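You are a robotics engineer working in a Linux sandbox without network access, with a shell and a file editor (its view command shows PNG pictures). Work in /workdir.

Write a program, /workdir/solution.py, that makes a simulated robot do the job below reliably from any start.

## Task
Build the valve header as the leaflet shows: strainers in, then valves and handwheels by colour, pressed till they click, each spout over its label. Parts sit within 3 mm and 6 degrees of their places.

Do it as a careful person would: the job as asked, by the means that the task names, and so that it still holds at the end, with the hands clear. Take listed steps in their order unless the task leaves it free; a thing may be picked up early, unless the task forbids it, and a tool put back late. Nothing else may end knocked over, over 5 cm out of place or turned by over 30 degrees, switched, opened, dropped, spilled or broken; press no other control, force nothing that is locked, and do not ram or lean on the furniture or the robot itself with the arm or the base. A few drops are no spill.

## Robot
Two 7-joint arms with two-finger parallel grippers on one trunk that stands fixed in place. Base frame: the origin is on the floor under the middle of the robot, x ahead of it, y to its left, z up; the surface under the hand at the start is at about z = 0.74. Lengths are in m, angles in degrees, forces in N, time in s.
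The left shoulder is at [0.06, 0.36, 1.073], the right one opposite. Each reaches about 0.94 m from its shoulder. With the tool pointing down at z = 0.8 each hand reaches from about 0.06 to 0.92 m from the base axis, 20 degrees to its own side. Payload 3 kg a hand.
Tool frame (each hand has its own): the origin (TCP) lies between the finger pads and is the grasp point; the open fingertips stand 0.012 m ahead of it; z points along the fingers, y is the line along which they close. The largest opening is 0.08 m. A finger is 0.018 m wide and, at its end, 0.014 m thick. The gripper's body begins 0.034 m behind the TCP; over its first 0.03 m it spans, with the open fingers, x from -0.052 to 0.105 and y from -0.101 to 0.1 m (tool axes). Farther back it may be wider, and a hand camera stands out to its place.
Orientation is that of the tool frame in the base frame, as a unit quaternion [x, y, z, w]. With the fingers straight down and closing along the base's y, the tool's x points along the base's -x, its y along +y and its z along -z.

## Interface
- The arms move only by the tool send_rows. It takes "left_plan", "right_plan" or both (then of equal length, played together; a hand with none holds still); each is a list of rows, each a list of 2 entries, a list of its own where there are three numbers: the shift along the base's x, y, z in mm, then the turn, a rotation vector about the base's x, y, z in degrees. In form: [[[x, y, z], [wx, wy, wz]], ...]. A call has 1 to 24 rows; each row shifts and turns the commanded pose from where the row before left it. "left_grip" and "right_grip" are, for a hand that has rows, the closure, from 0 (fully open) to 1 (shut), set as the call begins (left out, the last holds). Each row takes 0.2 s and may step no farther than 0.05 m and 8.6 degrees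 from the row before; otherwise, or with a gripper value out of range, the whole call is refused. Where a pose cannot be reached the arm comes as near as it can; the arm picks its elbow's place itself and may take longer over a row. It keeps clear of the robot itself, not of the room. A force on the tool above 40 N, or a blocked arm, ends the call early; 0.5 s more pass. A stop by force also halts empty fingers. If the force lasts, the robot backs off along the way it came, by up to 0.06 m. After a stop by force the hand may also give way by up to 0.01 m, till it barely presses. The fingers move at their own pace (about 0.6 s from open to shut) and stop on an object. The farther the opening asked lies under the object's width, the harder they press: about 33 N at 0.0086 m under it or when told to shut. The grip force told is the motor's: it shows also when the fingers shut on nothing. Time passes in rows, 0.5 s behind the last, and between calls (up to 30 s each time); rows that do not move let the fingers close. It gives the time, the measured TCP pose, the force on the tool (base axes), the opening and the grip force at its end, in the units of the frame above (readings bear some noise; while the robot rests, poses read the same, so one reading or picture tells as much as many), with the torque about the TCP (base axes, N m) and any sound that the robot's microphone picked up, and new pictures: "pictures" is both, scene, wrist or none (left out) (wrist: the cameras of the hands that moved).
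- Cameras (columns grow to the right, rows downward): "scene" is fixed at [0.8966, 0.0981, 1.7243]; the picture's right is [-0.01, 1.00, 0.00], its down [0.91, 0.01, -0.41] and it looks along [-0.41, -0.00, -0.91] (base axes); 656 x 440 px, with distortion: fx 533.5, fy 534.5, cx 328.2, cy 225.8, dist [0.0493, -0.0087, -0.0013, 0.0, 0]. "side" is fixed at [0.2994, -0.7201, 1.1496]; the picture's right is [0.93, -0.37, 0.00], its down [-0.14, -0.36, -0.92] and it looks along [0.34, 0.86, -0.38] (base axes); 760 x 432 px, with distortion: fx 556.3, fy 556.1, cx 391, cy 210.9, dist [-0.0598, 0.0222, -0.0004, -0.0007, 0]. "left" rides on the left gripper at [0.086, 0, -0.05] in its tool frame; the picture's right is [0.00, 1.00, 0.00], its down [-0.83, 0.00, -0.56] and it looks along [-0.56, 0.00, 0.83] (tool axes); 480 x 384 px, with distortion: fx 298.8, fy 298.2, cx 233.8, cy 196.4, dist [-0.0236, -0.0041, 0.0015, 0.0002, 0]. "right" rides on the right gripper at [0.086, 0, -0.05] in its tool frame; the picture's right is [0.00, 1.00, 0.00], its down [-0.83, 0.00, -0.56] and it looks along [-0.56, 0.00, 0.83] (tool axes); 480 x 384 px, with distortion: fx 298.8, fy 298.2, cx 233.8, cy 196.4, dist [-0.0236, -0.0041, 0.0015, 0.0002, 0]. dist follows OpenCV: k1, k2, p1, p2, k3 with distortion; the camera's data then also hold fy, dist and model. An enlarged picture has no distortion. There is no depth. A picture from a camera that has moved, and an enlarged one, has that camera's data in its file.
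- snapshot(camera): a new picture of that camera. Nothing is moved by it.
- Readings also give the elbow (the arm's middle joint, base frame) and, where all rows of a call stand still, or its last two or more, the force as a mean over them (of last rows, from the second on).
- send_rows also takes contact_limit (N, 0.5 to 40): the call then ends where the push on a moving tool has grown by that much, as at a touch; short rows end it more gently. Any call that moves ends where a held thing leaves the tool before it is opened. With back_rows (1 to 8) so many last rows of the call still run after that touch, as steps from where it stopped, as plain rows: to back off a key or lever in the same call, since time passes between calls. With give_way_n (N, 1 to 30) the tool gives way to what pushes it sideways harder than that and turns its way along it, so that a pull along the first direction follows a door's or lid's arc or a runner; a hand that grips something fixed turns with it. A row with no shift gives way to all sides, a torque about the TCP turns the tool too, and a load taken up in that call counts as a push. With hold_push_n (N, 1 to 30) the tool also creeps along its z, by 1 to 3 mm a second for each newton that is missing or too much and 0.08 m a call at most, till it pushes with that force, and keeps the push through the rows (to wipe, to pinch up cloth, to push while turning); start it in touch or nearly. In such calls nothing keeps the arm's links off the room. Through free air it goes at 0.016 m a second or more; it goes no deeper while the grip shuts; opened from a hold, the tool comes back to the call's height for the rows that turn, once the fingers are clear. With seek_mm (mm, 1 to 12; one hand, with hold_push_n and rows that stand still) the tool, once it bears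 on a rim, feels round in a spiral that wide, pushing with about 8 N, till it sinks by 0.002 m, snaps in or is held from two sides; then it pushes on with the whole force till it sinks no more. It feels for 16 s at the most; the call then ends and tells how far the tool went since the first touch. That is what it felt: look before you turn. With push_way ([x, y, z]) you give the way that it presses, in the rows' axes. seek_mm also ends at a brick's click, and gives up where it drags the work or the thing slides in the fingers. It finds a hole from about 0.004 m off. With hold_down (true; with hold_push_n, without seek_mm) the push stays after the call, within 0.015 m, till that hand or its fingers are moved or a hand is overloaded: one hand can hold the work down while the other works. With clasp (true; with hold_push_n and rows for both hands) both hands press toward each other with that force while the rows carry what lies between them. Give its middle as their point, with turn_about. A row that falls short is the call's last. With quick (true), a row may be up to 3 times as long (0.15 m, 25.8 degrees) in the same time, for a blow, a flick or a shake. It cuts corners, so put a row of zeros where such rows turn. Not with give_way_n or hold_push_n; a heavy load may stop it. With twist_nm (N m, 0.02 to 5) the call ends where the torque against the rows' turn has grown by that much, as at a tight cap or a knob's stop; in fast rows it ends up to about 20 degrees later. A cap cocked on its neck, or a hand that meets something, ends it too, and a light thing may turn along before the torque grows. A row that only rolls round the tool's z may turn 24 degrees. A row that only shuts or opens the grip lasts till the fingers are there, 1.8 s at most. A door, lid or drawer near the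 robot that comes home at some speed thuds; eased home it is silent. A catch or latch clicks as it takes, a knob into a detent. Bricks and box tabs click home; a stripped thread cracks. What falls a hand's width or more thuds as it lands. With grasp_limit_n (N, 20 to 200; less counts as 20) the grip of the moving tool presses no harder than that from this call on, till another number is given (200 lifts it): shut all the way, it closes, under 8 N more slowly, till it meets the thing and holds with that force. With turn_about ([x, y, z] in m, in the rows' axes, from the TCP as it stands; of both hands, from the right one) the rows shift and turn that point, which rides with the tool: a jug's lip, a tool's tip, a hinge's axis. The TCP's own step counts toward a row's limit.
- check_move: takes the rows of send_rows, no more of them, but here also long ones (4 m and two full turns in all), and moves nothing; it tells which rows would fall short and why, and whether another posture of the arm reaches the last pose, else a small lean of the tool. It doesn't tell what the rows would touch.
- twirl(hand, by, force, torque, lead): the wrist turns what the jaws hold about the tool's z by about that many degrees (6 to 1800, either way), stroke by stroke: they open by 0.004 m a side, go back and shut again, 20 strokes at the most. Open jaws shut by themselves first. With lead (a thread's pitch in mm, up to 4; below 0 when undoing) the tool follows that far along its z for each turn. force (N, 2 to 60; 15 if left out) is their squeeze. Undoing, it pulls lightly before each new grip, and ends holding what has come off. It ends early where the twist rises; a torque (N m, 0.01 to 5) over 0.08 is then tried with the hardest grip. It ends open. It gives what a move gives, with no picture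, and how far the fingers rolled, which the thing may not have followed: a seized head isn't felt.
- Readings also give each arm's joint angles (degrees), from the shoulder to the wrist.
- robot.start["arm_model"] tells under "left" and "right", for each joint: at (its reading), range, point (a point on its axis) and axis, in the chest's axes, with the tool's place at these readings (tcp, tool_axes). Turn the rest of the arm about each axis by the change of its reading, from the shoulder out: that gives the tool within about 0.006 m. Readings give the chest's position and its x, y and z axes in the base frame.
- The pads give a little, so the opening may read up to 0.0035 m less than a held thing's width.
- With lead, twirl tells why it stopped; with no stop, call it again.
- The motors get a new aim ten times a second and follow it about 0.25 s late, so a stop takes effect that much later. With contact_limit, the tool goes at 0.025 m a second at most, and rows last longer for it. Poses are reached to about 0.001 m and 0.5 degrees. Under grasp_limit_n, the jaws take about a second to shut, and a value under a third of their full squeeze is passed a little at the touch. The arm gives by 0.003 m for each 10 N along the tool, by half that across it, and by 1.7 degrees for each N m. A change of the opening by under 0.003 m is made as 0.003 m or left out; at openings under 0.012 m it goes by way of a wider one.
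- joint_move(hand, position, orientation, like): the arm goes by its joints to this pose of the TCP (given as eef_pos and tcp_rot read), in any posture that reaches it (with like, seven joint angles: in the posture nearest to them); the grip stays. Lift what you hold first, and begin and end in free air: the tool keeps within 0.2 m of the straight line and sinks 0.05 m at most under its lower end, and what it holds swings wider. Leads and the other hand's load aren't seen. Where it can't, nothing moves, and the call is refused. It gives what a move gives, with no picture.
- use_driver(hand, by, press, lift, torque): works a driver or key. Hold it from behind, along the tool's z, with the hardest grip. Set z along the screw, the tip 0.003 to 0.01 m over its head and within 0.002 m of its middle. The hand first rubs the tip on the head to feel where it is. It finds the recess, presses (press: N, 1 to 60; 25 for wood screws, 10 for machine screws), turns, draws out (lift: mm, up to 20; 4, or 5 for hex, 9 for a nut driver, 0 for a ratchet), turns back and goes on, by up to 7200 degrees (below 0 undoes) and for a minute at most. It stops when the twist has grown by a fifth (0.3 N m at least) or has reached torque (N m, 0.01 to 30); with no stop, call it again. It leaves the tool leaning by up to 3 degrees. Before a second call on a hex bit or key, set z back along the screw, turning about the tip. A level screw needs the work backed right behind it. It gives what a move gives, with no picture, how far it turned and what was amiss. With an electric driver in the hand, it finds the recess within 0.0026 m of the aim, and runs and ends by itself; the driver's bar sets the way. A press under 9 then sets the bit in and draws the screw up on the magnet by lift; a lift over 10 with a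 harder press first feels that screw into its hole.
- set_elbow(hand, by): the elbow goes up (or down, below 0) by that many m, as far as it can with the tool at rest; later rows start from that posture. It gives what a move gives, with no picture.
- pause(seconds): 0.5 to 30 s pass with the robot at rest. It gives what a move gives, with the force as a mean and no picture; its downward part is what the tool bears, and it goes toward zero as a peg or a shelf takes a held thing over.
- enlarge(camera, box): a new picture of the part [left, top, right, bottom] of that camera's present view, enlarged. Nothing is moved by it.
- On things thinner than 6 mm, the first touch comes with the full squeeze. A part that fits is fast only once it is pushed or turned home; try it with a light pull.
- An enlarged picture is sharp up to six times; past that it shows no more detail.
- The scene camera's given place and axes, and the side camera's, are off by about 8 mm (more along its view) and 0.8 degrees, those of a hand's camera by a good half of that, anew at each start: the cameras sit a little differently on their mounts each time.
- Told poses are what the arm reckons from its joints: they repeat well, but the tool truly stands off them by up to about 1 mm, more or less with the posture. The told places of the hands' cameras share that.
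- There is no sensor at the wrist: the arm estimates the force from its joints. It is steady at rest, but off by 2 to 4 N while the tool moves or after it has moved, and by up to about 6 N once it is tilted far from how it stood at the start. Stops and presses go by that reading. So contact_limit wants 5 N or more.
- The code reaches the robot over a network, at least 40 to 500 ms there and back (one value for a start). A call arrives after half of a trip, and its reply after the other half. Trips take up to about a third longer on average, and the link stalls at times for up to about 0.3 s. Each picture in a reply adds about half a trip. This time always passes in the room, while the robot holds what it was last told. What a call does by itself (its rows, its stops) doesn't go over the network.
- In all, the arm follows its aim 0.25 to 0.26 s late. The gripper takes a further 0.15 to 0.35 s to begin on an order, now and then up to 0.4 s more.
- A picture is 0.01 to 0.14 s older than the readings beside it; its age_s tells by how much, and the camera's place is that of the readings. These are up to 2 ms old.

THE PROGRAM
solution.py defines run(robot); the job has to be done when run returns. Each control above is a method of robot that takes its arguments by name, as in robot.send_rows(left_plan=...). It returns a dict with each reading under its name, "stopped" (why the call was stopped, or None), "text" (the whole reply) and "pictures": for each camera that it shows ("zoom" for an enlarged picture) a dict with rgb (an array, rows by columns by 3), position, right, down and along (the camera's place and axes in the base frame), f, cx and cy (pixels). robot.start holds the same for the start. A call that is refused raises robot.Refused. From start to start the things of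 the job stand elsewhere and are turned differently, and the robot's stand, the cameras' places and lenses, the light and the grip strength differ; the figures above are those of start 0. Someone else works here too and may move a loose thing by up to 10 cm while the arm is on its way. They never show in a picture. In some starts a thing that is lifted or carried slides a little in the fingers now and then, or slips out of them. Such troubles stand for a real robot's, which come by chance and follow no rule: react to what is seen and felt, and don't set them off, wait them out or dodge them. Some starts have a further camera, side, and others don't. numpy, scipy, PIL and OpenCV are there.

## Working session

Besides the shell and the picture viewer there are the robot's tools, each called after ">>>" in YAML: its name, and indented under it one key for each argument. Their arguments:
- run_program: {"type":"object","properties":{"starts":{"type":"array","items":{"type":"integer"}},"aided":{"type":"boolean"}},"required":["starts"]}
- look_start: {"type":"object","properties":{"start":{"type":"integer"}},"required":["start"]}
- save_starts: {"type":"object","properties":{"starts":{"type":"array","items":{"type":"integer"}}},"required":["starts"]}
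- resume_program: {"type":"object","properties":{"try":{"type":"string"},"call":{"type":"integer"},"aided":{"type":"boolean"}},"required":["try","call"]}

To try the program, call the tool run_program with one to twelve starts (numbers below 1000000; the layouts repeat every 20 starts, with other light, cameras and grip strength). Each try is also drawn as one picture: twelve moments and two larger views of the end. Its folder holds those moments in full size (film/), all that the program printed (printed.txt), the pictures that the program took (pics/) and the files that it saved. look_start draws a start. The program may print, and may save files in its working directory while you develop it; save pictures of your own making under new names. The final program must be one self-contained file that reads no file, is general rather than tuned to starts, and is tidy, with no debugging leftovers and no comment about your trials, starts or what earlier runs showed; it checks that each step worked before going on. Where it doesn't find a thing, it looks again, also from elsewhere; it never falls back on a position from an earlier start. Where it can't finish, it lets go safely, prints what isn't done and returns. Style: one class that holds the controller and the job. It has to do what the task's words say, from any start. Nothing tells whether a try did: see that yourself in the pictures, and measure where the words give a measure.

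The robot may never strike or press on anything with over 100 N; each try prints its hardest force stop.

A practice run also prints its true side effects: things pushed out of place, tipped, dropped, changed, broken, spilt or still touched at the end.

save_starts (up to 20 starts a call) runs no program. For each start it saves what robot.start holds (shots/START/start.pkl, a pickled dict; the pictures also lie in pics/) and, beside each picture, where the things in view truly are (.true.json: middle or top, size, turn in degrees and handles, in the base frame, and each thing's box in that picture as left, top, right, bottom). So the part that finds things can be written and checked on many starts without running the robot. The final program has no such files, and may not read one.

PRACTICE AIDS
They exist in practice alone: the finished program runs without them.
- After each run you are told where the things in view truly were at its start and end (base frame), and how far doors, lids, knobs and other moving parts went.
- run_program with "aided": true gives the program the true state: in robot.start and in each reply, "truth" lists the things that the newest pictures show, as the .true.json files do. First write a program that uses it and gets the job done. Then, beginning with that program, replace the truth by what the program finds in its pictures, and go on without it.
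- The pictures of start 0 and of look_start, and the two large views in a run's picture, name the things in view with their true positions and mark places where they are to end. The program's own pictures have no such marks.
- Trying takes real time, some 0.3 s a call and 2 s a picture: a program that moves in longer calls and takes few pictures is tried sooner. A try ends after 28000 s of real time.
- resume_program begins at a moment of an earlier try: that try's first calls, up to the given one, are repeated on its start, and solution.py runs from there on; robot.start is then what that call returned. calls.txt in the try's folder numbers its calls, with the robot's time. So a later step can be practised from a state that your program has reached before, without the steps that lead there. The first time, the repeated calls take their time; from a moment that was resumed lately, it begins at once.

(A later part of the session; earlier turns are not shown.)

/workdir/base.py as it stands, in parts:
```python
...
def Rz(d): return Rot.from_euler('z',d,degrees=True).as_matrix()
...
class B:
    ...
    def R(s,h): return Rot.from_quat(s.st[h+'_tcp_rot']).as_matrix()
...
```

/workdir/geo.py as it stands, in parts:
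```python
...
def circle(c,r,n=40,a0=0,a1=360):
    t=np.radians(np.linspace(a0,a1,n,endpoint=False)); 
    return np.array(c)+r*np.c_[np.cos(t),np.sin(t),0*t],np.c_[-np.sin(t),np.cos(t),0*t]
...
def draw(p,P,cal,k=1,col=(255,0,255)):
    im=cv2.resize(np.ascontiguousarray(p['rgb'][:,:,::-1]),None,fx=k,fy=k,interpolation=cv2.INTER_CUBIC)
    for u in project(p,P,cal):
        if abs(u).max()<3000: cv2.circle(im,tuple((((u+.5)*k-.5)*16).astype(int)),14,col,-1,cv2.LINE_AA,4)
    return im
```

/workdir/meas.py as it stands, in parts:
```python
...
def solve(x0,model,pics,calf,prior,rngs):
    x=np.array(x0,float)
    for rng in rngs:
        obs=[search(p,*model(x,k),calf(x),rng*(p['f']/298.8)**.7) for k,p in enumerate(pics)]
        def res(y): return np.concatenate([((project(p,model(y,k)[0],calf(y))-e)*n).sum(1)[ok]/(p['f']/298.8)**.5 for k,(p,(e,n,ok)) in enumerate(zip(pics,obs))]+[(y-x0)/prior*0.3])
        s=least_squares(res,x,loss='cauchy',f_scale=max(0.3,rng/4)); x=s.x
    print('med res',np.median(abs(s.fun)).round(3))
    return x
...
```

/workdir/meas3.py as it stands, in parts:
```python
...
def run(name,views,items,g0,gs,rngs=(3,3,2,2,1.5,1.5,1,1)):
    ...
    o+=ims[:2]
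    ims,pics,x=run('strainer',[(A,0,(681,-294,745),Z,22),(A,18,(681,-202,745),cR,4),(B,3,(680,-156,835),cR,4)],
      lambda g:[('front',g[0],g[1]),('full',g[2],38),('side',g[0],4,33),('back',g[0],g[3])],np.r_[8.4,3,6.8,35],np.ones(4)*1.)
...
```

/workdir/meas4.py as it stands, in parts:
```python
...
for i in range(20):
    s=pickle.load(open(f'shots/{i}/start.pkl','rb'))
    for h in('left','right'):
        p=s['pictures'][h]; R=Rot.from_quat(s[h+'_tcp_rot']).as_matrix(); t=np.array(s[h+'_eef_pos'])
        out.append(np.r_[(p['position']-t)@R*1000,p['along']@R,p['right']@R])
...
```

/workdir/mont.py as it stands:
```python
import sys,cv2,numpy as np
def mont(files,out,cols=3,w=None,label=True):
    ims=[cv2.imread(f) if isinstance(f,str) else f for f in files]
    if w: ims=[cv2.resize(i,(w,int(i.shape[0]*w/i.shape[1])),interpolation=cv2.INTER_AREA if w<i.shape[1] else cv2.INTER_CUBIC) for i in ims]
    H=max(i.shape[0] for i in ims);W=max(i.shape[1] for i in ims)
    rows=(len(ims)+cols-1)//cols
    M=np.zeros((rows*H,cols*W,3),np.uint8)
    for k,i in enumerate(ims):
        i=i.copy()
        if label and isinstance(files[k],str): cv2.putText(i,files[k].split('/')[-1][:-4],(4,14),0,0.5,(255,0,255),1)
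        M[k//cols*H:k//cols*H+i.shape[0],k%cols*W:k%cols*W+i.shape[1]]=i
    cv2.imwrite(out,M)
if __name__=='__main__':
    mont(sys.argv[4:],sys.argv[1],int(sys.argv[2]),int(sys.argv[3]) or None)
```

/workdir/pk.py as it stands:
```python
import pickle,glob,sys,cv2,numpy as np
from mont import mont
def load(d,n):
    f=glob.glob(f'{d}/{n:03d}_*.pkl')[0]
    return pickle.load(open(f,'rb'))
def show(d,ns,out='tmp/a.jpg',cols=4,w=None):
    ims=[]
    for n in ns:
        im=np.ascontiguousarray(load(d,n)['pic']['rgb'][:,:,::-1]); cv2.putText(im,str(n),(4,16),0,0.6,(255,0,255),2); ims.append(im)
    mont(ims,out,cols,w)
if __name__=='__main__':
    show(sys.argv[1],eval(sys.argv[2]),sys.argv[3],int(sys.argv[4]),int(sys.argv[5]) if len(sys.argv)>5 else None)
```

View /workdir/tmp/a.jpg

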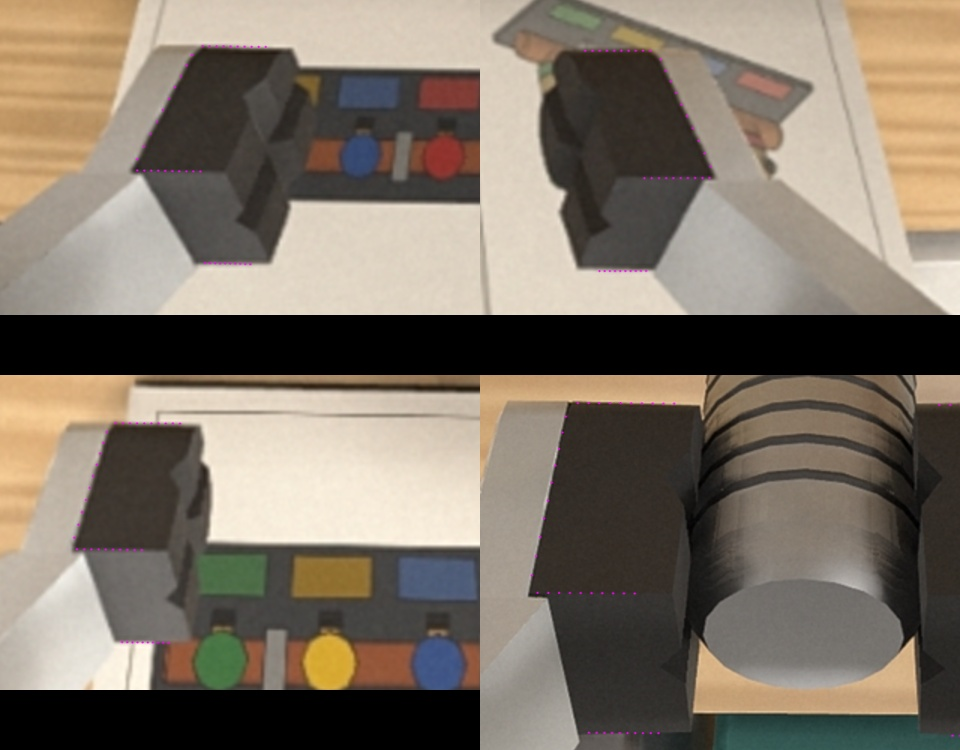

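```bash
cd /workdir; cat > t.py <<'EOF'
from meas2 import *
import glob
for d in (A,B,C):
  for n in range(30):
    try: r=load(d,n)
    except: continue
    h=r['cam']
    if h not in('left','right') or 'dist' not in r['pic']: continue
    p=r['pic']; st=r['st']; R=Rot.from_quat(st[h+'_tcp_rot']).as_matrix(); t=np.array(st[h+'_eef_pos'])
    A_=np.array([p['right'],p['down'],p['along']]).T
    a=np.radians(34.22); N=np.array([[0,1,0],[-np.cos(a),0,-np.sin(a)],[-np.sin(a),0,np.cos(a)]]).T
    Rt=A_@N.T
    print(d[5:8],n,h[0],((p['position']-t)@Rt*1000).round(1),Rot.from_matrix(R.T@Rt).as_rotvec(degrees=True).round(2),p['age_s'],st['text'][:0], end=' | ' if n%2 else '\n')
EOF
python3 t.py; python3 -c "
from pk import load
print(load('runs/003_start0',4)['st']['text'])"
```

```text
003 4 r [ 85.5  -0.2 -50. ] [-0.1  -0.05 -0.07] 0.024 
003 6 r [ 86.1  -1.3 -50.2] [-0.1  -0.04 -0.09] 0.042 
003 8 r [ 85.6  -0.1 -50.7] [-0.1   0.02 -0.09] 0.031 
003 10 r [ 85.3  -1.8 -50.5] [ 0.07 -0.    0.14] 0.02 
003 12 r [ 86.2  -0.1 -50.5] [-0.09 -0.01 -0.06] 0.018 
003 14 r [ 85.6  -0.8 -51. ] [ 0.06  0.02 -0.03] 0.029 
003 16 r [ 85.4  -1.1 -50.5] [ 0.08 -0.02  0.06] 0.039 
003 17 r [ 85.4  -0.6 -49.5] [0.04 0.02 0.04] 0.04  | 003 19 r [ 85.2  -0.5 -50.5] [-0.09  0.05 -0.05] 0.015  | 003 21 l [ 86.1   0.1 -49.9] [ 0.02  0.05 -0.05] 0.028  | 003 22 l [ 86.4   0.3 -51. ] [ 0.08 -0.02  0.04] 0.03 
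003 24 l [ 86.2   0.5 -50.9] [-0.08 -0.01  0.12] 0.015 
003 26 l [ 86.1   0.5 -50.8] [ 0.02  0.04 -0.01] 0.017 
003 27 l [ 86.1   0.5 -50.8] [-0.08 -0.02 -0.01] 0.022  | 004 0 r [ 85.4  -0.7 -50.9] [-0.09  0.01 -0.1 ] 0.028 
004 1 r [ 85.4  -0.6 -50.7] [-0.09  0.02 -0.08] 0.023  | 004 2 r [ 85.6  -0.7 -50.7] [-0.1  -0.01 -0.03] 0.034 
004 4 r [ 85.7  -0.5 -50.3] [ 0.02 -0.06 -0.03] 0.033 
004 8 r [ 85.7  -0.8 -50.5] [ 0.04 -0.01  0.03] 0.033 
004 10 l [ 86.7   0.4 -50.6] [-0.02 -0.03 -0.03] 0.045 
004 11 l [ 86.9   0.5 -50.9] [-0.06  0.06  0.  ] 0.037  | 004 12 l [ 86.4   0.3 -50.7] [-0.08  0.04  0.04] 0.018 
004 14 l [ 86.4   0.5 -50.6] [-0.01 -0.03 -0.05] 0.041 
004 18 l [ 87.    0.2 -51.1] [-0.04 -0.01 -0.06] 0.023 
004 19 r [ 85.8  -0.5 -50.3] [ 0.02  0.   -0.08] 0.037  | 004 20 r [ 85.2  -0.4 -50.7] [0.08 0.13 0.02] 0.042 
004 21 r [ 85.6  -0.3 -50.5] [ 0.   -0.01  0.04] 0.04  | 004 23 r [ 85.4  -0.2 -50.6] [-0.01 -0.01  0.07] 0.013  | 004 27 r [ 86.   -0.3 -50.5] [-0.03  0.12  0.08] 0.021  | 006 2 l [ 86.5   0.6 -51.2] [-0.05  0.06  0.01] 0.014 
006 4 l [ 86.6   0.3 -51.1] [ 0.02 -0.04 -0.03] 0.045 
006 8 l [ 86.6   0.4 -50.8] [-0.01 -0.08  0.01] 0.043 
006 9 l [ 86.6   0.7 -50.9] [ 0.   -0.   -0.11] 0.046  | 006 11 r [ 85.5  -0.4 -50.8] [-0.08  0.   -0.07] 0.029  | 006 13 r [ 85.7  -0.6 -50.4] [-0.03  0.04 -0.02] 0.022  | 006 17 r [ 86.   -0.4 -51. ] [-0.04 -0.04 -0.03] 0.036  | taken
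```

```bash
cd /workdir; cat > meas5.py <<'EOF'
from meas3 import *
G=np.r_[18.25,14.2,17.96,51.7,10.95,59.75,3.96,2.8,71.35,17.82,38.2]
ims,pics,x=run('valve',[(A,2,(579.5,335,745),Z,22),(A,23,(579.5,335,745),cL,4),(A,25,(579.5,335,745),cL,4),(C,3,(579.8,333.7,853),cL,4),(A,2,(669.5,335,745),Z,22)][:4],
      lambda g:[('front',g[0],0),('front',g[0],g[1]),('side',g[0],1,11),('front',g[2],g[3]),('front',g[4],g[5]),('side',g[6],62,69),('full',g[7],g[8]),('side',g[9],14,30),('side',g[2],39,51),('front',g[2],g[10])],G,np.ones(11)*.01)
Cs=x[11:].reshape(-1,3)
def m(y,k):
    L=[]; t=np.radians(np.arange(0,360,12.))
    for r,xx in ((y[2],y[0]),)+(((y[3],y[0]),) if k in(1,3) else ()):
        P=np.c_[0*t+xx,r*np.cos(t),y[1]+r*np.sin(t)]; T=np.c_[0*t,-np.sin(t),np.cos(t)]
        R=Rz(y[4+k]); L.append(((P@R.T+Cs[k])/1000,T@R.T))
    return cat(L)
y=solve(np.r_[-33.5,43,5.2,8,0,0,0,0],m,pics,lambda y:Z,np.r_[3,3,2,2,.3,.3,.3,2],[6,5,4,3,2,2,1.5,1]); print(y.round(2))
ims=[draw(p,m(y,k)[0],Z,1) for k,p in enumerate(pics)]
# header profile overlay in side view 3
p=P_(A,3); c=np.array([608.27,77.82,0])+Rz(-2.8)@[21,-120,0]
ims2,pp,xx=run('port',[(A,3,np.r_[c[:2],740],Z,22),(A,5,np.r_[c[:2]+(Rz(-2.8)@[0,80,0])[:2],740],cR,3),(A,7,np.r_[c[:2]+(Rz(-2.8)@[0,80,0])[:2],740],cR,3)],lambda g:[('full',g[0],76),('front',g[1],g[2]),('side',g[1],54,73),('front',g[3],g[4])],np.r_[9.07,12,75,15.5,49],np.ones(5))
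mont([ims[1],ims[3],cv2.resize(ims2[0],None,fx=.5,fy=.5)[:,250:730],cv2.resize(ims2[2],None,fx=.5,fy=.5)],'tmp/a.jpg',4)
EOF
python3 meas5.py
```

```text
med res 0.169
valve [18.25 14.62 17.96 51.7  10.95 59.75  3.96  2.8  71.35 17.82 38.19]
[[12.0, 4.0, 4.4], [1.7, -0.7, 1.3], [1.2, 1.0, 1.0], [1.4, 0.3, 2.0]]
med res 0.26
[-33.97  43.44   5.4    8.01   0.02  -0.06  -1.4   -0.34]
med res 0.083
port [10.08 12.38 76.53 16.55 47.95]
[[7.9, 4.9, 1.7], [0.0, 0.2, 1.2], [0.1, 0.2, 0.7]]
```

View /workdir/tmp/a.jpg

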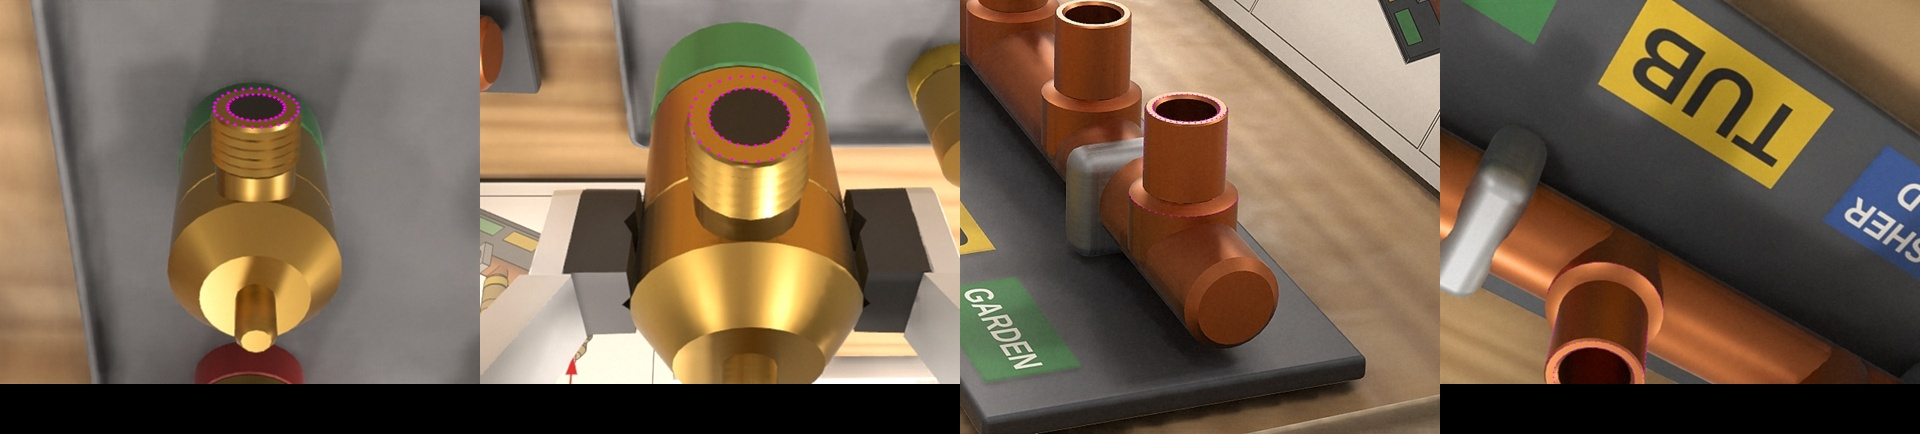

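```bash
cd /workdir; mkdir -p src; cat > src/a_vision.py <<'EOF'
"""Builds the valve header: strainers into the ports, then valves and handwheels by colour.

Things are found by matching their outlines to the edges in the hand cameras' pictures.
Lengths are in mm and angles in degrees; a pose is a 4 x 4 matrix in the base frame.
A part's frame has its origin in the middle of its foot and z along its axis; a valve's spout
points along -x. The header's frame lies on the table under the row of ports, with y along
that row and the labels toward -x.
"""
from types import SimpleNamespace

import cv2
import numpy as np
from scipy import ndimage
from scipy.spatial.transform import Rotation

TABLE = 740.0
TRAY_FLOOR = 5.0
PORT_Y = (-120.0, -40.0, 40.0, 120.0)
PORT_TOP = 76.0
LABEL_X, LABEL_Z, LABEL_SIZE = -58.0, 11.2, (30.0, 60.0)
HUES = {"red": (-25, 11, 0.42), "yellow": (41, 68, 0.58),      # from, to, least saturation
        "green": (85, 170, 0.25), "blue": (195, 250, 0.3)}

# Turned shapes. A ring is an edge: radius, height, slopes of the normals of the two faces that
# meet in it, number of samples. A flank is a cylinder's silhouette: radius, from, to, samples.
PROFILES = {
    "strainer": dict(rings=[(6.95, 38, 45, 90, 24), (8.5, 1.9, -45, 0, 18)],
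                     flanks=[(8.5, 4, 35, 10)],
                     stripes=[(8.55, z, 0, 0, 12) for z in range(7, 32, 3)]),
    "valve": dict(rings=[(18.25, 0, -90, 0, 36), (18.25, 14.3, 0, 0, 30), (17.96, 51.7, 0, 41, 36),
                         (10.95, 59.75, 41, 90, 18), (2.8, 71.35, 45, 90, 8)],
                  flanks=[(18.25, 1, 13, 3), (17.82, 16, 37, 6), (17.96, 39, 51, 4), (3.96, 62, 69, 3)]),
    "wheel": dict(rings=[(19.5, 0, -90, 0, 44), (19.5, 14.5, 0, 76, 52)], flanks=[]),
    "spout": dict(rings=[(5.4, 34, 78, 90, 20), (8.0, 34, 30, 90, 14)], flanks=[(9.0, 24, 32, 4)]),
    "port": dict(rings=[(9.07, 74.7, 90, 90, 20), (12.4, 76, 0, 90, 20)], flanks=[(12.4, 54, 73, 4)]),
}
SPOUT_Z = 43.5
PAD = SimpleNamespace(half=8.84, thick=9.53, back=-5.0, front=10.1)


# ---------------------------------------------------------------- geometry

def frame(shift=(0, 0, 0), turn=(0, 0, 0)):
    """Pose (or array of poses) from a shift and a rotation vector."""
    shift, turn = np.broadcast_arrays(np.asarray(shift, float), np.asarray(turn, float))
    pose = np.zeros(shift.shape[:-1] + (4, 4))
    rotation = Rotation.from_rotvec(np.radians(turn.reshape(-1, 3))).as_matrix()
    pose[..., :3, :3] = rotation.reshape(shift.shape[:-1] + (3, 3))
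    pose[..., :3, 3] = shift
    pose[..., 3, 3] = 1
    return pose


def inverse(pose):
    return np.linalg.inv(pose)


def turned(pose, vectors):
    return vectors @ np.swapaxes(pose[..., :3, :3], -1, -2)


def placed(pose, points):
    return turned(pose, points) + pose[..., None, :3, 3]


def turn_of(pose):
    return Rotation.from_matrix(pose[:3, :3]).as_rotvec(degrees=True)


def yaw_of(pose):
    return np.degrees(np.arctan2(-pose[0, 1], pose[1, 1]))


def tilt_of(pose):
    return np.degrees(np.arccos(np.clip(pose[2, 2], -1, 1)))


def wrapped(angle, period=360):
    return (angle + period / 2) % period - period / 2


def raised(pose, height):
    return frame((0, 0, height)) @ pose


def apart(a, b):
    """Distance of two poses, seen from above."""
    return np.linalg.norm(a[:2, 3] - b[:2, 3])


def grid(*axes):
    return np.stack(np.meshgrid(*axes, indexing="ij"), -1).reshape(-1, len(axes))


# ---------------------------------------------------------------- outlines
# An outline is a function of the eye's places (B x 3, in the thing's frame). It gives
# B x N x 8: point, tangent, whether it is seen, and whether it is a dark line, not a step.

def samples(points, tangents, seen, stripe=False):
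    out = np.empty(seen.shape + (8,), np.float32)
    out[..., :3], out[..., 3:6], out[..., 6], out[..., 7] = points, tangents, seen, stripe
    return out


def lathe(name, eye):
    profile = PROFILES[name]
    bearing = np.arctan2(eye[:, 1], eye[:, 0])[:, None]
    distance, height = np.hypot(eye[:, 0], eye[:, 1])[:, None], eye[:, 2:]
    pieces = []
    for key in ("rings", "stripes"):
        for radius, z, below, above, count in profile.get(key, ()):
            angle = (np.arange(count) + 0.5) * 2 * np.pi / count
            ahead = distance * np.cos(angle) - radius
            seen = np.any([ahead * np.cos(s) + (height - z) * np.sin(s) > 0.05 * distance
                           for s in np.radians([below, above])], axis=0)
            c, s = np.cos(bearing + angle), np.sin(bearing + angle)
            pieces.append(samples(np.stack([radius * c, radius * s, np.full_like(c, z)], -1),
                                  np.stack([-s, c, 0 * c], -1), seen, key == "stripes"))
    for radius, low, high, count in profile["flanks"]:
        angle = bearing + np.repeat([-1, 1], count) * np.arccos(radius / np.maximum(distance, radius))
        z = np.broadcast_to(np.tile(np.linspace(low, high, count), 2), angle.shape)
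        pieces.append(samples(np.stack([radius * np.cos(angle), radius * np.sin(angle), z], -1),
                              (0, 0, 1), np.broadcast_to(distance > 2 * radius, angle.shape)))
    return np.concatenate(pieces, 1)


def lathe_at(name, pose, eye):
    out = lathe(name, placed(inverse(pose), eye))
    out[..., :3], out[..., 3:6] = placed(pose, out[..., :3]), turned(pose, out[..., 3:6])
    return out


def segments(ends, count, eye):
    ends = np.asarray(ends, float)
    along = ends[:, 1] - ends[:, 0]
    points = ends[:, None, 0] + along[:, None] * np.linspace(0.1, 0.9, count)[:, None]
    tangents = np.repeat(along / np.linalg.norm(along, axis=1, keepdims=True), count, 0)
    return samples(points.reshape(-1, 3), tangents, np.ones((len(eye), len(tangents)), bool))


def shaded(out, eye, balls):
    """Marks as unseen what lies behind the given balls (x, y, z, radius)."""
    rays = eye[:, None] - out[..., :3]
    rays /= np.linalg.norm(rays, axis=-1, keepdims=True)
    for *centre, radius in balls:
        offset = centre - out[..., :3]
        along = (offset * rays).sum(-1)
        out[..., 6] *= (along < 0) | ((offset ** 2).sum(-1) - along ** 2 > radius ** 2)
    return out


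def strainer_outline(eye):
    return lathe("strainer", eye)


def wheel_outline(eye):
    return lathe("wheel", eye)


def valve_body_outline(eye):
    return lathe("valve", eye)


def valve_outline(eye):
    spout = lathe_at("spout", frame((0, 0, SPOUT_Z), (0, -90, 0)), eye)
    body = shaded(lathe("valve", eye), eye, [(-24, 0, SPOUT_Z, 9.5), (-30, 0, SPOUT_Z, 9.5), (0, 0, 67, 2.5)])
    return np.concatenate([body, shaded(spout, eye, [(0, 0, 25, 18), (0, 0, 43, 18)])], 1)


def header_outline(bare):
    """Outline of the labels and of the ports with the given numbers."""
    corners = np.array([(-1, -1), (1, -1), (1, 1), (-1, 1)]) * LABEL_SIZE / 2
    edges = [[(LABEL_X + x, middle + y, LABEL_Z) for x, y in corners[[k - 1, k]]]
             for middle in PORT_Y for k in range(4)]
    return lambda eye: np.concatenate(
        [segments(edges, 9, eye)] + [lathe_at("port", frame((0, PORT_Y[k], 0)), eye) for k in bare], 1)


def pads_outline(opening):
    """Edges of the finger pads in the tool's frame."""
    edges = []
    for side in (-1, 1):
        inner, outer = side * (opening / 2 + 1.5), side * (opening / 2 + PAD.thick)
        edges += [[(PAD.half, outer, PAD.front), (PAD.half, outer, PAD.back)],
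                  [(PAD.half, inner, PAD.front), (PAD.half, outer, PAD.front)],
                  [(PAD.half, inner, PAD.back), (PAD.half, outer, PAD.back)],
                  [(-PAD.half, inner, PAD.back), (-PAD.half, outer - side, PAD.back)]]
    return lambda eye: segments(edges, 10, eye)


OUTLINES = {"strainer": strainer_outline, "valve": valve_outline, "wheel": wheel_outline}


# ---------------------------------------------------------------- pictures

def told_pose(picture):
    u, _, v = np.linalg.svd(np.array([picture["right"], picture["down"], picture["along"]]).T)
    pose = frame(np.asarray(picture["position"]) * 1000)
    pose[:3, :3] = u @ v
    return pose


def make_view(picture, pose, zoom=1.0):
    """A picture with its lens, its camera's pose and what the searches need of it."""
    rgb = np.asarray(picture["rgb"]).astype(np.float32)
    smooth = cv2.GaussianBlur(rgb, (0, 0), 0.7)
    gx, gy = (cv2.Sobel(smooth, -1, dx, 1 - dx) / 8 for dx in (1, 0))
    tensor = np.dstack([(gx * gx - gy * gy).sum(2), (2 * gx * gy).sum(2), (gx * gx + gy * gy).sum(2)])
    return SimpleNamespace(
        pose=pose, zoom=zoom, image=smooth, tensor=tensor, fields={},
        noise=max(float(np.sqrt(np.percentile(tensor[..., 2], 35))), 1.0),
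        free=np.ones(rgb.shape[:2], np.uint8), size=np.array(rgb.shape[1::-1]),
        focal=np.array([picture["f"], picture.get("fy", picture["f"])]),
        centre=np.array([picture["cx"], picture["cy"]]) - 0.5,
        dist=np.asarray(picture.get("dist", np.zeros(5)), float))


def to_pixels(view, points):
    """Pixels of points given in the camera's frame."""
    depth = np.maximum(points[..., 2], 5)
    x, y = np.clip(points[..., 0] / depth, -1.5, 1.5), np.clip(points[..., 1] / depth, -1.5, 1.5)
    k1, k2, p1, p2, k3 = map(float, view.dist)
    r = x * x + y * y
    gain = 1 + r * (k1 + r * (k2 + r * k3))
    return np.stack([x * gain + 2 * p1 * x * y + p2 * (r + 2 * x * x),
                     y * gain + p1 * (r + 2 * y * y) + 2 * p2 * x * y], -1) * view.focal + view.centre


def project(view, points):
    return to_pixels(view, placed(inverse(view.pose), np.atleast_2d(points)))


def on_level(view, pixels, z):
    """Where the pixels' rays meet the level z."""
    lens = np.array([[view.focal[0], 0, view.centre[0]], [0, view.focal[1], view.centre[1]], [0, 0, 1]])
    flat = cv2.undistortPoints(np.asarray(pixels, float).reshape(-1, 1, 2), lens, view.dist)[:, 0]
    rays = turned(view.pose, np.c_[flat, np.ones(len(flat))])
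    return view.pose[:3, 3] + rays * ((z - view.pose[2, 3]) / np.minimum(rays[:, 2], -0.05))[:, None]


def cover(view, points):
    """Marks the picture as hidden where the hull of these points lies."""
    hull = cv2.convexHull(np.round(project(view, points)).astype(np.int32))
    cv2.fillConvexPoly(view.free, hull, 0)


def pixel_index(view, pixels):
    """Row and column of the pixels, and whether each is in the picture and not hidden."""
    inside = np.all((pixels > 2) & (pixels < view.size - 3), -1)
    column, row = np.moveaxis(np.clip(pixels + 0.5, 0, view.size - 1).astype(np.int32), -1, 0)
    return row, column, inside & (view.free[row, column] > 0)


def colour_masks(rgb):
    hue, saturation, value = np.moveaxis(cv2.cvtColor(rgb.astype(np.float32) / 255, cv2.COLOR_RGB2HSV), -1, 0)
    return {name: ((hue - low) % 360 < high - low) & (saturation > least) & (value > 0.08)
            for name, (low, high, least) in HUES.items()}


def colour_shares(view, points):
    """Share of each colour among those of the points that the picture shows."""
    row, column, shown = pixel_index(view, project(view, points))
    if shown.sum() < 4:
        return dict.fromkeys(HUES, 0.0)
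    return {name: mask.mean() for name, mask in colour_masks(view.image[row[shown], column[shown]][None]).items()}


# ---------------------------------------------------------------- matching outlines to edges

def drawn(view, outline, poses):
    """The outline at each pose: its samples, their pixels and their directions in the picture."""
    in_camera = inverse(view.pose) @ poses
    out = outline(inverse(in_camera)[:, :3, 3])
    in_camera = in_camera.astype(np.float32)
    points = placed(in_camera, out[..., :3])
    pixels = to_pixels(view, points)
    along = to_pixels(view, points + 0.2 * turned(in_camera, out[..., 3:6])) - pixels
    return out, pixels, along / (np.linalg.norm(along, axis=-1, keepdims=True) + 1e-9)


def match(view, outline, poses, blur=1.0, least_shown=0.6):
    """How well the picture's edges run along the outline at each pose: about 0 by chance, 1 at best."""
    if blur not in view.fields:
        tensor = cv2.GaussianBlur(view.tensor, (0, 0), 0.6)
        field = tensor[..., :2] / (tensor[..., 2:] + (2.2 * view.noise) ** 2)
        view.fields[blur] = cv2.GaussianBlur(field, (0, 0), blur)
    scores = []
    for batch in np.array_split(poses, len(poses) // 1500 + 1):
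        out, pixels, along = drawn(view, outline, batch)
        row, column, shown = pixel_index(view, pixels)
        field = view.fields[blur][row, column]
        agree = field[..., 0] * (along[..., 1] ** 2 - along[..., 0] ** 2) - 2 * field[..., 1] * along.prod(-1)
        used = out[..., 6] * shown
        scores.append((agree * used).sum(1) / np.maximum(used.sum(1), least_shown * out[..., 6].sum(1) + 1))
    return np.concatenate(scores)


def nearest_edges(view, outline, pose, span):
    """For the outline's seen points, the edge within span pixels across it: points, edges, normals."""
    out, pixels, along = (a[0] for a in drawn(view, outline, pose[None]))
    keep = (out[:, 6] > 0) & pixel_index(view, pixels)[2]
    out, pixels, along = out[keep], pixels[keep], along[keep]
    if not len(out):
        return np.zeros((0, 3)), np.zeros((0, 2)), np.zeros((0, 2))
    normals = along[:, ::-1] * (-1, 1)
    steps = np.arange(-span - 3, span + 3.01, 0.5)
    across = 0
    for slide in (-1.2, 0, 1.2):
        at = (pixels + slide * along)[:, None] + steps[:, None] * normals[:, None]
        across = across + cv2.remap(view.image, at.astype(np.float32), None, cv2.INTER_CUBIC,
                                    borderMode=cv2.BORDER_REPLICATE) / 3
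    step = np.linalg.norm(across[:, 6:-2] - across[:, 2:-6], axis=2) / 2
    line = (across[:, 8:] + across[:, :-8] - 2 * across[:, 4:-4]).mean(2) / 2
    strength, steps = np.where(out[:, 7:] > 0, line, step), steps[5:-5]
    before, middle, after = strength[:, :-2], strength[:, 1:-1], strength[:, 2:]
    peaks = (middle >= before) & (middle > after) & (middle > 2 * view.noise)
    merit = peaks * np.sqrt(np.abs(middle)) * np.exp(-(steps / span) ** 2)
    best = np.arange(len(out)), merit.argmax(1)
    found = peaks[best]
    offset = steps[best[1]] + 0.25 * (before - after)[best] / np.minimum((before - 2 * middle + after)[best], -1e-6)
    return out[found, :3], (pixels + offset[:, None] * normals)[found], normals[found]


def pull(view, outline, pose, span, nudges):
    """Normal equations for the parameters of nudges, which are poses in the camera's frame:
    the present one, then one for a step of 0.01 in each parameter."""
    points, edges, normals = nearest_edges(view, outline, pose, span * view.zoom ** 0.6)
    errors = ((to_pixels(view, placed(nudges, points)) - edges) * normals).sum(-1) / view.zoom ** 0.6
    slopes = (errors[1:] - errors[0]) / 0.01
    weights = 1 / (1 + (errors[0] / max(span / 3, 0.4)) ** 2) ** 2
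    return (slopes * weights) @ slopes.T, (slopes * weights) @ errors[0]


def nudged(values):
    values = values + np.vstack([np.zeros(6), 0.01 * np.eye(6)])
    return frame(values[:, :3], values[:, 3:])


def refine(views, outline, pose, spread, spans=(4, 3, 3, 2, 2, 1.5, 1.5, 1.5), pivot=(0, 0, 0)):
    """Fits the outline to the edges. spread is how far it may shift along and turn about
    its own axes through the pivot."""
    values, prior = np.zeros(6), 1 / np.square(spread)
    before, after = pose @ frame(pivot), frame(-np.asarray(pivot, float))
    for span in spans:
        poses = before @ nudged(values) @ after
        matrix, vector = np.diag(prior), prior * values
        for view in views:
            a, b = pull(view, outline, poses[0], span, inverse(view.pose) @ poses)
            matrix, vector = matrix + a, vector + b
        values = values - np.linalg.solve(matrix, vector)
    return before @ frame(values[:3], values[3:]) @ after


def mount_error(views, header):
    """Fits one hand camera's true place on its mount to its pictures of the header and of
    its own finger pads. Gives that correction and the header's pose."""
    told = [view.pose for view in views]
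    shifts = np.c_[grid(np.arange(-10, 10.1, 0.7), np.arange(-10, 10.1, 0.7), np.arange(-12, 13, 2.0))]
    first = views[0]
    tools = told[0] @ frame(-shifts) @ inverse(told[0]) @ first.tool
    values = np.zeros(12)
    values[:3] = shifts[match(first, pads_outline(first.opening), tools, 1.5).argmax()]
    prior = 1 / np.square([5, 5, 5, 0.6, 0.6, 0.6, 20, 20, 5, 0.05, 0.05, 5])
    ports = header_outline(range(4))
    for span in (8, 8, 6, 6, 4, 4, 3, 3, 2, 2, 1.5, 1.5, 1.5):
        mounts, headers = nudged(values[:6]), header @ nudged(values[6:])
        matrix, vector = np.diag(prior), prior * values
        for view, pose in zip(views, told):
            view.pose = pose @ mounts[0]
            cameras = inverse(pose @ mounts)
            a, b = pull(view, ports, headers[0], span, np.concatenate([cameras @ headers[0], cameras[0] @ headers[1:]]))
            matrix, vector = matrix + a, vector + b
            a, b = pull(view, pads_outline(view.opening), view.tool, min(span, 3), cameras @ view.tool)
            matrix[:6, :6] += 2 * a
            vector[:6] += 2 * b
        values = values - np.linalg.solve(matrix, vector)
    return frame(values[:3], values[3:6]), header @ frame(values[6:9], values[9:])


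# ---------------------------------------------------------------- finding things

def label_blobs(view, z):
    """Coloured patches of a label's size: colour, middle, yaw."""
    blobs = []
    for colour, mask in colour_masks(view.image).items():
        mask = cv2.morphologyEx(mask.astype(np.uint8), cv2.MORPH_CLOSE, np.ones((3, 3), np.uint8))
        for contour in cv2.findContours(mask, cv2.RETR_EXTERNAL, cv2.CHAIN_APPROX_NONE)[0]:
            if len(contour) < 40:
                continue
            flat = on_level(view, contour[:, 0], z)[:, :2].astype(np.float32)
            middle, (a, b), angle = cv2.minAreaRect(flat)
            if a > b:
                a, b, angle = b, a, angle + 90
            filled = cv2.contourArea(cv2.convexHull(flat)) / max(a * b, 1)
            if abs(a - LABEL_SIZE[0]) < 6 and abs(b - LABEL_SIZE[1]) < 8 and filled > 0.85:
                blobs.append((colour, np.array(middle), wrapped(angle, 180)))
    return blobs


def header_guesses(view, table, order):
    """Poses of the header that the labels in the picture allow; order is their colours, if known."""
    blobs = label_blobs(view, table + LABEL_Z)
    for colour, middle, yaw in blobs:
        for _, other, _ in blobs:
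            dx, dy = other - middle
            row = wrapped(np.degrees(np.arctan2(-dx, dy)), 180)
            if 60 < np.hypot(dx, dy) < 260 and abs(wrapped(row - yaw, 180)) < 6:
                yaw = row
        for slot, y in enumerate(PORT_Y):
            if order is None or order[slot] == colour:
                yield frame((*middle, table), (0, 0, yaw)) @ frame((-LABEL_X, -y, 0))


def label_colours(view, header):
    """The labels' colours, port by port; None where one can't be told."""
    rim = np.array([(x, y, 0) for x, y in grid(np.linspace(-13, 13, 5), np.linspace(-28, 28, 9))
                    if abs(x) > 12 or abs(y) > 27])
    colours = []
    for y in PORT_Y:
        shares = colour_shares(view, placed(header, rim + (LABEL_X, y, LABEL_Z)))
        colours.append(max(shares, key=shares.get) if max(shares.values()) > 0.4 else None)
    return colours


def part_colour(view, kind, pose):
    """A wheel's colour or that of a valve's collar; None where it can't be told."""
    eye = placed(inverse(pose), view.pose[None, :3, 3])
    angle = np.arctan2(eye[0, 1], eye[0, 0]) + np.radians(np.arange(-75, 76, 7.5))
    rings = [(18.3, 3), (18.3, 7), (18.3, 11)] if kind == "valve" else [(19.5, 7), (14, 15.5), (6, 16.5), (-10, 16)]
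    points = np.vstack([np.c_[r * np.cos(angle), r * np.sin(angle), np.full_like(angle, z)] for r, z in rings])
    if kind == "valve":
        out = samples(points, 0, np.ones((1, len(points)), bool))
        points = points[shaded(out, eye, [(-24, 0, SPOUT_Z, 10), (-30, 0, SPOUT_Z, 10)])[0, :, 6] > 0]
    shares = colour_shares(view, placed(pose, points)) if len(points) else dict.fromkeys(HUES, 0.0)
    if kind == "valve":
        shares["yellow"] *= 0.3                    # brass looks much like it
    colour = max(shares, key=shares.get)
    return colour if shares[colour] > (0.15 if kind == "valve" else 0.6) else None


def spout_turned(view, pose):
    """The valve's pose turned about its axis to where the spout is seen."""
    poses = pose @ frame(turn=np.outer(np.arange(0, 360, 3), (0, 0, 1)))
    return poses[match(view, lambda eye: valve_outline(eye)[:, -42:], poses, 1.0).argmax()]


def rib_turned(view, pose):
    """The wheel's pose turned about its axis, by the least angle, to where its eight ribs are seen."""
    angle = np.radians(np.arange(0, 360, 1.0))
    band = [placed(pose, np.c_[r * np.cos(angle), r * np.sin(angle), np.full_like(angle, 14.3)]) for r in (20.0, 20.4)]
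    pixels = np.array([project(view, points) for points in band])
    seen = cv2.remap(view.image, pixels.astype(np.float32), None, cv2.INTER_LINEAR).mean(0)
    bumps = np.linalg.norm(seen - ndimage.median_filter(seen, (25, 1), mode="wrap"), axis=1)
    bumps = np.sqrt(bumps) * pixel_index(view, pixels[0])[2]
    folded = ndimage.gaussian_filter1d(bumps.reshape(8, 45).sum(0), 2, mode="wrap")
    return pose @ frame(turn=(0, 0, wrapped(float(folded.argmax()), 45)))


def fit_standing(views, kind, pose):
    """Fits a part that stands near the pose; gives it as a record with its score."""
    view, spread = views[-1], (6, 6, 3, 0.3, 0.3, 0.01)
    if kind == "valve":
        pose = spout_turned(view, refine(views, valve_body_outline, pose, spread, (4, 3, 2, 2)))
        spread = (3, 3, 3, 0.3, 0.3, 5)
    pose = refine(views, OUTLINES[kind], pose, spread)
    if kind == "wheel":
        pose = rib_turned(view, frame(pose[:3, 3]))
    return SimpleNamespace(kind=kind, pose=frame(pose[:3, 3], (0, 0, yaw_of(pose))),
                           score=match(view, OUTLINES[kind], pose[None], 0.6)[0],
                           colour=None if kind == "strainer" else part_colour(view, kind, pose))


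def standing_candidates(view, kind, table, count, near=None, within=np.inf):
    """The places on the table or a tray where a standing part matches best."""
    middle, stride = {"strainer": (20, 3), "valve": (35, 4), "wheel": (8, 4)}[kind]
    columns, rows = np.arange(0, view.size[0], stride), np.arange(0, view.size[1], stride)
    foot = table + TRAY_FLOOR * 0.6
    poses = frame(on_level(view, grid(columns, rows), foot + middle) - (0, 0, middle))
    wanted = np.linalg.norm(poses[:, :3, 3] - view.pose[:3, 3], axis=1) < 1.5 * view.focal[0]
    if near is not None:
        wanted &= np.linalg.norm(poses[:, :2, 3] - near[:2, 3], axis=1) < within
    scores = np.zeros(len(poses))
    if wanted.any():
        scores[wanted] = match(view, valve_body_outline if kind == "valve" else OUTLINES[kind], poses[wanted], stride / 2.5)
    tops = scores == ndimage.maximum_filter(scores.reshape(len(columns), -1), 5).ravel()
    found = []
    for index in np.argsort(-scores * tops)[:count]:
        if scores[index] > 0.15:
            around = poses[index] @ frame(grid(*[np.arange(-3, 3.1, 0.75)] * 2, [-3, 2]))
            outline = valve_body_outline if kind == "valve" else OUTLINES[kind]
            found.append(fit_standing([view], kind, around[match(view, outline, around, 1.0).argmax()]))
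    return found
EOF
cat > tv.py <<'EOF'
import sys,pickle,json,time,glob
sys.path.insert(0,'src')
from a_vision import *
from mont import mont
np.set_printoptions(suppress=True,linewidth=160,precision=2)
def toolpose(st,h):
    T=frame(np.array(st[h+'_eef_pos'])*1000); T[:3,:3]=Rotation.from_quat(st[h+'_tcp_rot']).as_matrix(); return T
def overlay(view,items,k=1):
    im=cv2.resize(np.ascontiguousarray(view.image[:,:,::-1]).astype(np.uint8),None,fx=k,fy=k,interpolation=cv2.INTER_CUBIC)
    for outline,pose,*txt in items:
        out,px,_=drawn(view,outline,pose[None]); px=px[0][out[0,:,6]>0]
        for u in px: cv2.circle(im,tuple((((u+.5)*k-.5)*16).astype(int).tolist()),9,(255,0,255),-1,cv2.LINE_AA,4)
        if txt and len(px): cv2.putText(im,txt[0],tuple((px.max(0)*k).astype(int).tolist()),0,0.4,(255,255,0),1)
    return im
def true_foot(t):
    c=np.array(t['centre'])*1000; c[2]=t['foot_top_z'][0]*1000
    if 'valve' in t['name']: c+=frame(turn=(0,0,t['yaw']+90))[:3,0]*7.8
    if 'header' in t['name']: c+=frame(turn=(0,0,t['yaw']+90))[:3,0]*20
    return c
KEY={'strainer':'mesh strainer','valve':'push-fit valve','wheel':' handwheel'}
if __name__=='__main__':
  for i in eval(sys.argv[1]):
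    s=pickle.load(open(f'shots/{i}/start.pkl','rb'))
    T=[t for f in glob.glob(f'shots/{i}/pics/*.true.json') for t in json.load(open(f))['things']]
    for h in('left','right'):
        p=s['pictures'][h]; v=make_view(p,told_pose(p)); v.tool=toolpose(s,h); v.opening=80
        t0=time.time()
        G=[refine([v],header_outline(range(4)),g,(10,10,6,1,1,3),(6,6,4,3,2,2)) for g in header_guesses(v,740,None)]
        line=f'{i} {h[0]} n={v.noise:.1f} hd{len(G)}'
        if G:
            sc=match(v,header_outline(range(4)),np.array(G),0.6); H=G[sc.argmax()]; ht=[t for t in T if t['name']=='copper header'][0]
            line+=f' {sc.max():.2f} e={np.linalg.norm((H[:3,3]-true_foot(ht))[:2]):.0f} '+''.join((c or '-')[0] for c in label_colours(v,H))
        for kind in (['valve'] if h=='left' else ['strainer','wheel']):
            F=standing_candidates(v,kind,740,10); line+=f' | {kind}'
            for f in sorted(F,key=lambda f:-f.score)[:6]:
                d=[(np.linalg.norm((true_foot(t)-f.pose[:3,3])[:2]),t['name']) for t in T if KEY[kind] in t['name']]
                e,nm=min(d)
                line+=f" {f.score*100:.0f}{'*' if e<12 else ''}"+('' if kind=='strainer' else (f.colour or '-')[0]+('!' if e<12 and f.colour!=nm.split()[0] else ''))+(f'@{yaw_of(f.pose):.0f}' if e<12 and kind=='valve' and abs(yaw_of(f.pose))>8 else '')
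        print(line,f'{time.time()-t0:.1f}s')
EOF
python3 tv.py "range(20)"
```

```text
0 l n=2.6 hd12 0.84 e=5 gybr | valve 65*g 65*b 57*r 51*-! 31- 31- 0.7s
0 r n=2.9 hd4 0.36 e=1 gy-- | strainer 52* 51* 50* 47* 40 36 | wheel 86*y 86*b 78*r 74*g 43- 36- 0.6s
1 l n=3.5 hd16 0.75 e=3 gybr | valve 58*g 54*b@-165 49*r 34- 28- 24- 0.7s
1 r n=2.5 hd4 0.41 e=80 -gy- | strainer 57* 55* 55* 53* 53 45 | wheel 87*y 86*b 83*r 78*g 43- 42- 0.7s
2 l n=2.7 hd8 0.65 e=4 --br | valve 63*b 60*-! 58*r 55*y 34- 31r 0.6s
2 r n=2.9 hd4 0.40 e=78 -gy- | strainer 47* 45* 45* 43* 41* 37* | wheel 86*b 84*y 77*r 75*g 45- 37- 0.8s
3 l n=2.1 hd8 0.69 e=6 -ybr | valve 72*b 67*-! 62*r 56*y 43- 40- 0.5s
3 r n=2.7 hd12 0.73 e=2 gyb- | strainer 32 30 30 28 26 24 | wheel 85*b 79*g 42- 36- 33- 30- 0.6s
4 l n=2.7 hd16 0.80 e=8 gybr | valve 55*g 25- 20- 0.5s
4 r n=3.0 hd12 0.66 e=4 gybr | strainer 42 38 37 37 37 36 | wheel 0.6s
5 l n=3.1 hd16 0.75 e=11 gybr | valve 56g 55b 50r 26- 24- 22- 0.7s
5 r n=2.9 hd4 0.35 e=76 -g-- | strainer 41* 40* 38 32 30 30 | wheel 85*b 83*y 80*r 73*g 42- 40- 0.7s
6 l n=2.2 hd12 0.85 e=6 -ybr | valve 73*b 66*g 59*y 56*r 36- 35- 0.6s
6 r n=3.5 hd8 0.63 e=7 gy-- | strainer 30 28 27 24 24 23 | wheel 85*b 75*g 34- 34- 30- 27- 0.5s
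7 l n=2.6 hd16 0.83 e=2 gybr | valve 69*b 60*g 26- 26- 25- 24- 0.7s
7 r n=2.4 hd8 0.49 e=7 gyb- | strainer 34 32 32 31 28 27 | wheel 89*b 89*y 88*r 84*g 37- 35- 0.9s
8 l n=3.1 hd16 0.82 e=4 gybr | valve 67*b 66*g 54*r 38- 35- 32- 0.6s
8 r n=2.5 hd8 0.64 e=6 gy-- | strainer 49* 49* 46* 45* 38 35 | wheel 89*y 88*b 83*g 81*r 48- 47- 0.9s
9 l n=2.7 hd12 0.80 e=7 gybr | valve 67*b 59*-! 57*r 40- 35b 35- 0.6s
9 r n=3.4 hd8 0.59 e=7 gy-- | strainer 50* 44* 41* 40* 32 30 | wheel 87*y 85*b 85*r 78*g 37- 37- 0.9s
10 l n=2.1 hd12 0.85 e=3 -ybr | valve 69*b 67*g 59*y 59*r 36- 33- 0.7s
10 r n=2.9 hd8 0.68 e=2 gyb- | strainer 43 41 36 35 34 33 | wheel 88*y 86*b 83*r 78*g 41- 38- 0.6s
11 l n=2.7 hd16 0.66 e=8 gybr | valve 38- 38*-!@-168 29- 23- 19- 0.6s
11 r n=3.0 hd8 0.72 e=4 gyb- | strainer 41* 38 36 34 34 34 | wheel 86*b 85*y 83*r 79*g 41- 37- 0.7s
12 l n=3.2 hd8 0.66 e=5 g-br | valve 61*g@73 59*y 57*r 43y 41- 41*b@70 0.6s
12 r n=2.7 hd4 0.24 e=4 gy-- | strainer 62* 61* 61* 56* 56 54 | wheel 86*-! 85*r 76*b 74*g 57- 47- 0.8s
13 l n=2.5 hd12 0.79 e=2 gybr | valve 62*g 61*b 53*r 33- 30b 27- 0.6s
13 r n=3.2 hd8 0.79 e=7 gyb- | strainer 32 29 27 26 25 25 | wheel 88*b 82*g 52r 38- 36- 33- 0.8s
14 l n=2.7 hd12 0.83 e=2 gybr | valve 61*g 33- 32- 31- 31- 26- 0.6s
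14 r n=2.9 hd12 0.75 e=6 gyb- | strainer 37 35 35 34 34 34 | wheel 88*y 87*b 85*r 82*g 47- 41- 0.7s
15 l n=3.2 hd16 0.81 e=2 gybr | valve 29- 0.5s
15 r n=3.0 hd4 0.35 e=85 -g-- | strainer 49* 47* 45* 44* 43 40 | wheel 85*b 82*y 81*r 72*g 44- 42- 0.9s
16 l n=3.0 hd16 0.81 e=1 gybr | valve 61*g 28- 28- 26*-!@-130 24- 23- 0.6s
16 r n=3.0 hd8 0.64 e=4 gy-- | strainer 42* 42 41 37 32 30 | wheel 87*b 86*y 81*r 77*g 38- 37- 0.8s
17 l n=2.9 hd12 0.77 e=6 -ybr | valve 56*g 30*-!@-11 28- 24- 24- 24- 0.5s
17 r n=2.6 hd8 0.75 e=15 gyb- | strainer 50 47 34 34 33 32 | wheel 86y 86b 79r 76g 45- 40- 0.8s
18 l n=2.7 hd16 0.78 e=6 gybr | valve 58*g 51*b 31- 29- 29*-!@-160 26- 0.8s
18 r n=2.2 hd8 0.53 e=5 gyb- | strainer 35 33 33 32 32 30 | wheel 90*y 88*b 87*r 83*g 40- 38- 1.0s
19 l n=3.2 hd12 0.79 e=6 gybr | valve 57*b 55*g 28- 27- 24- 22- 0.7s
19 r n=3.0 hd4 0.32 e=75 -g-- | strainer 53* 49* 46 38 38 36 | wheel 85*b 85*y 74*r 72*g 49- 34- 0.6s
```

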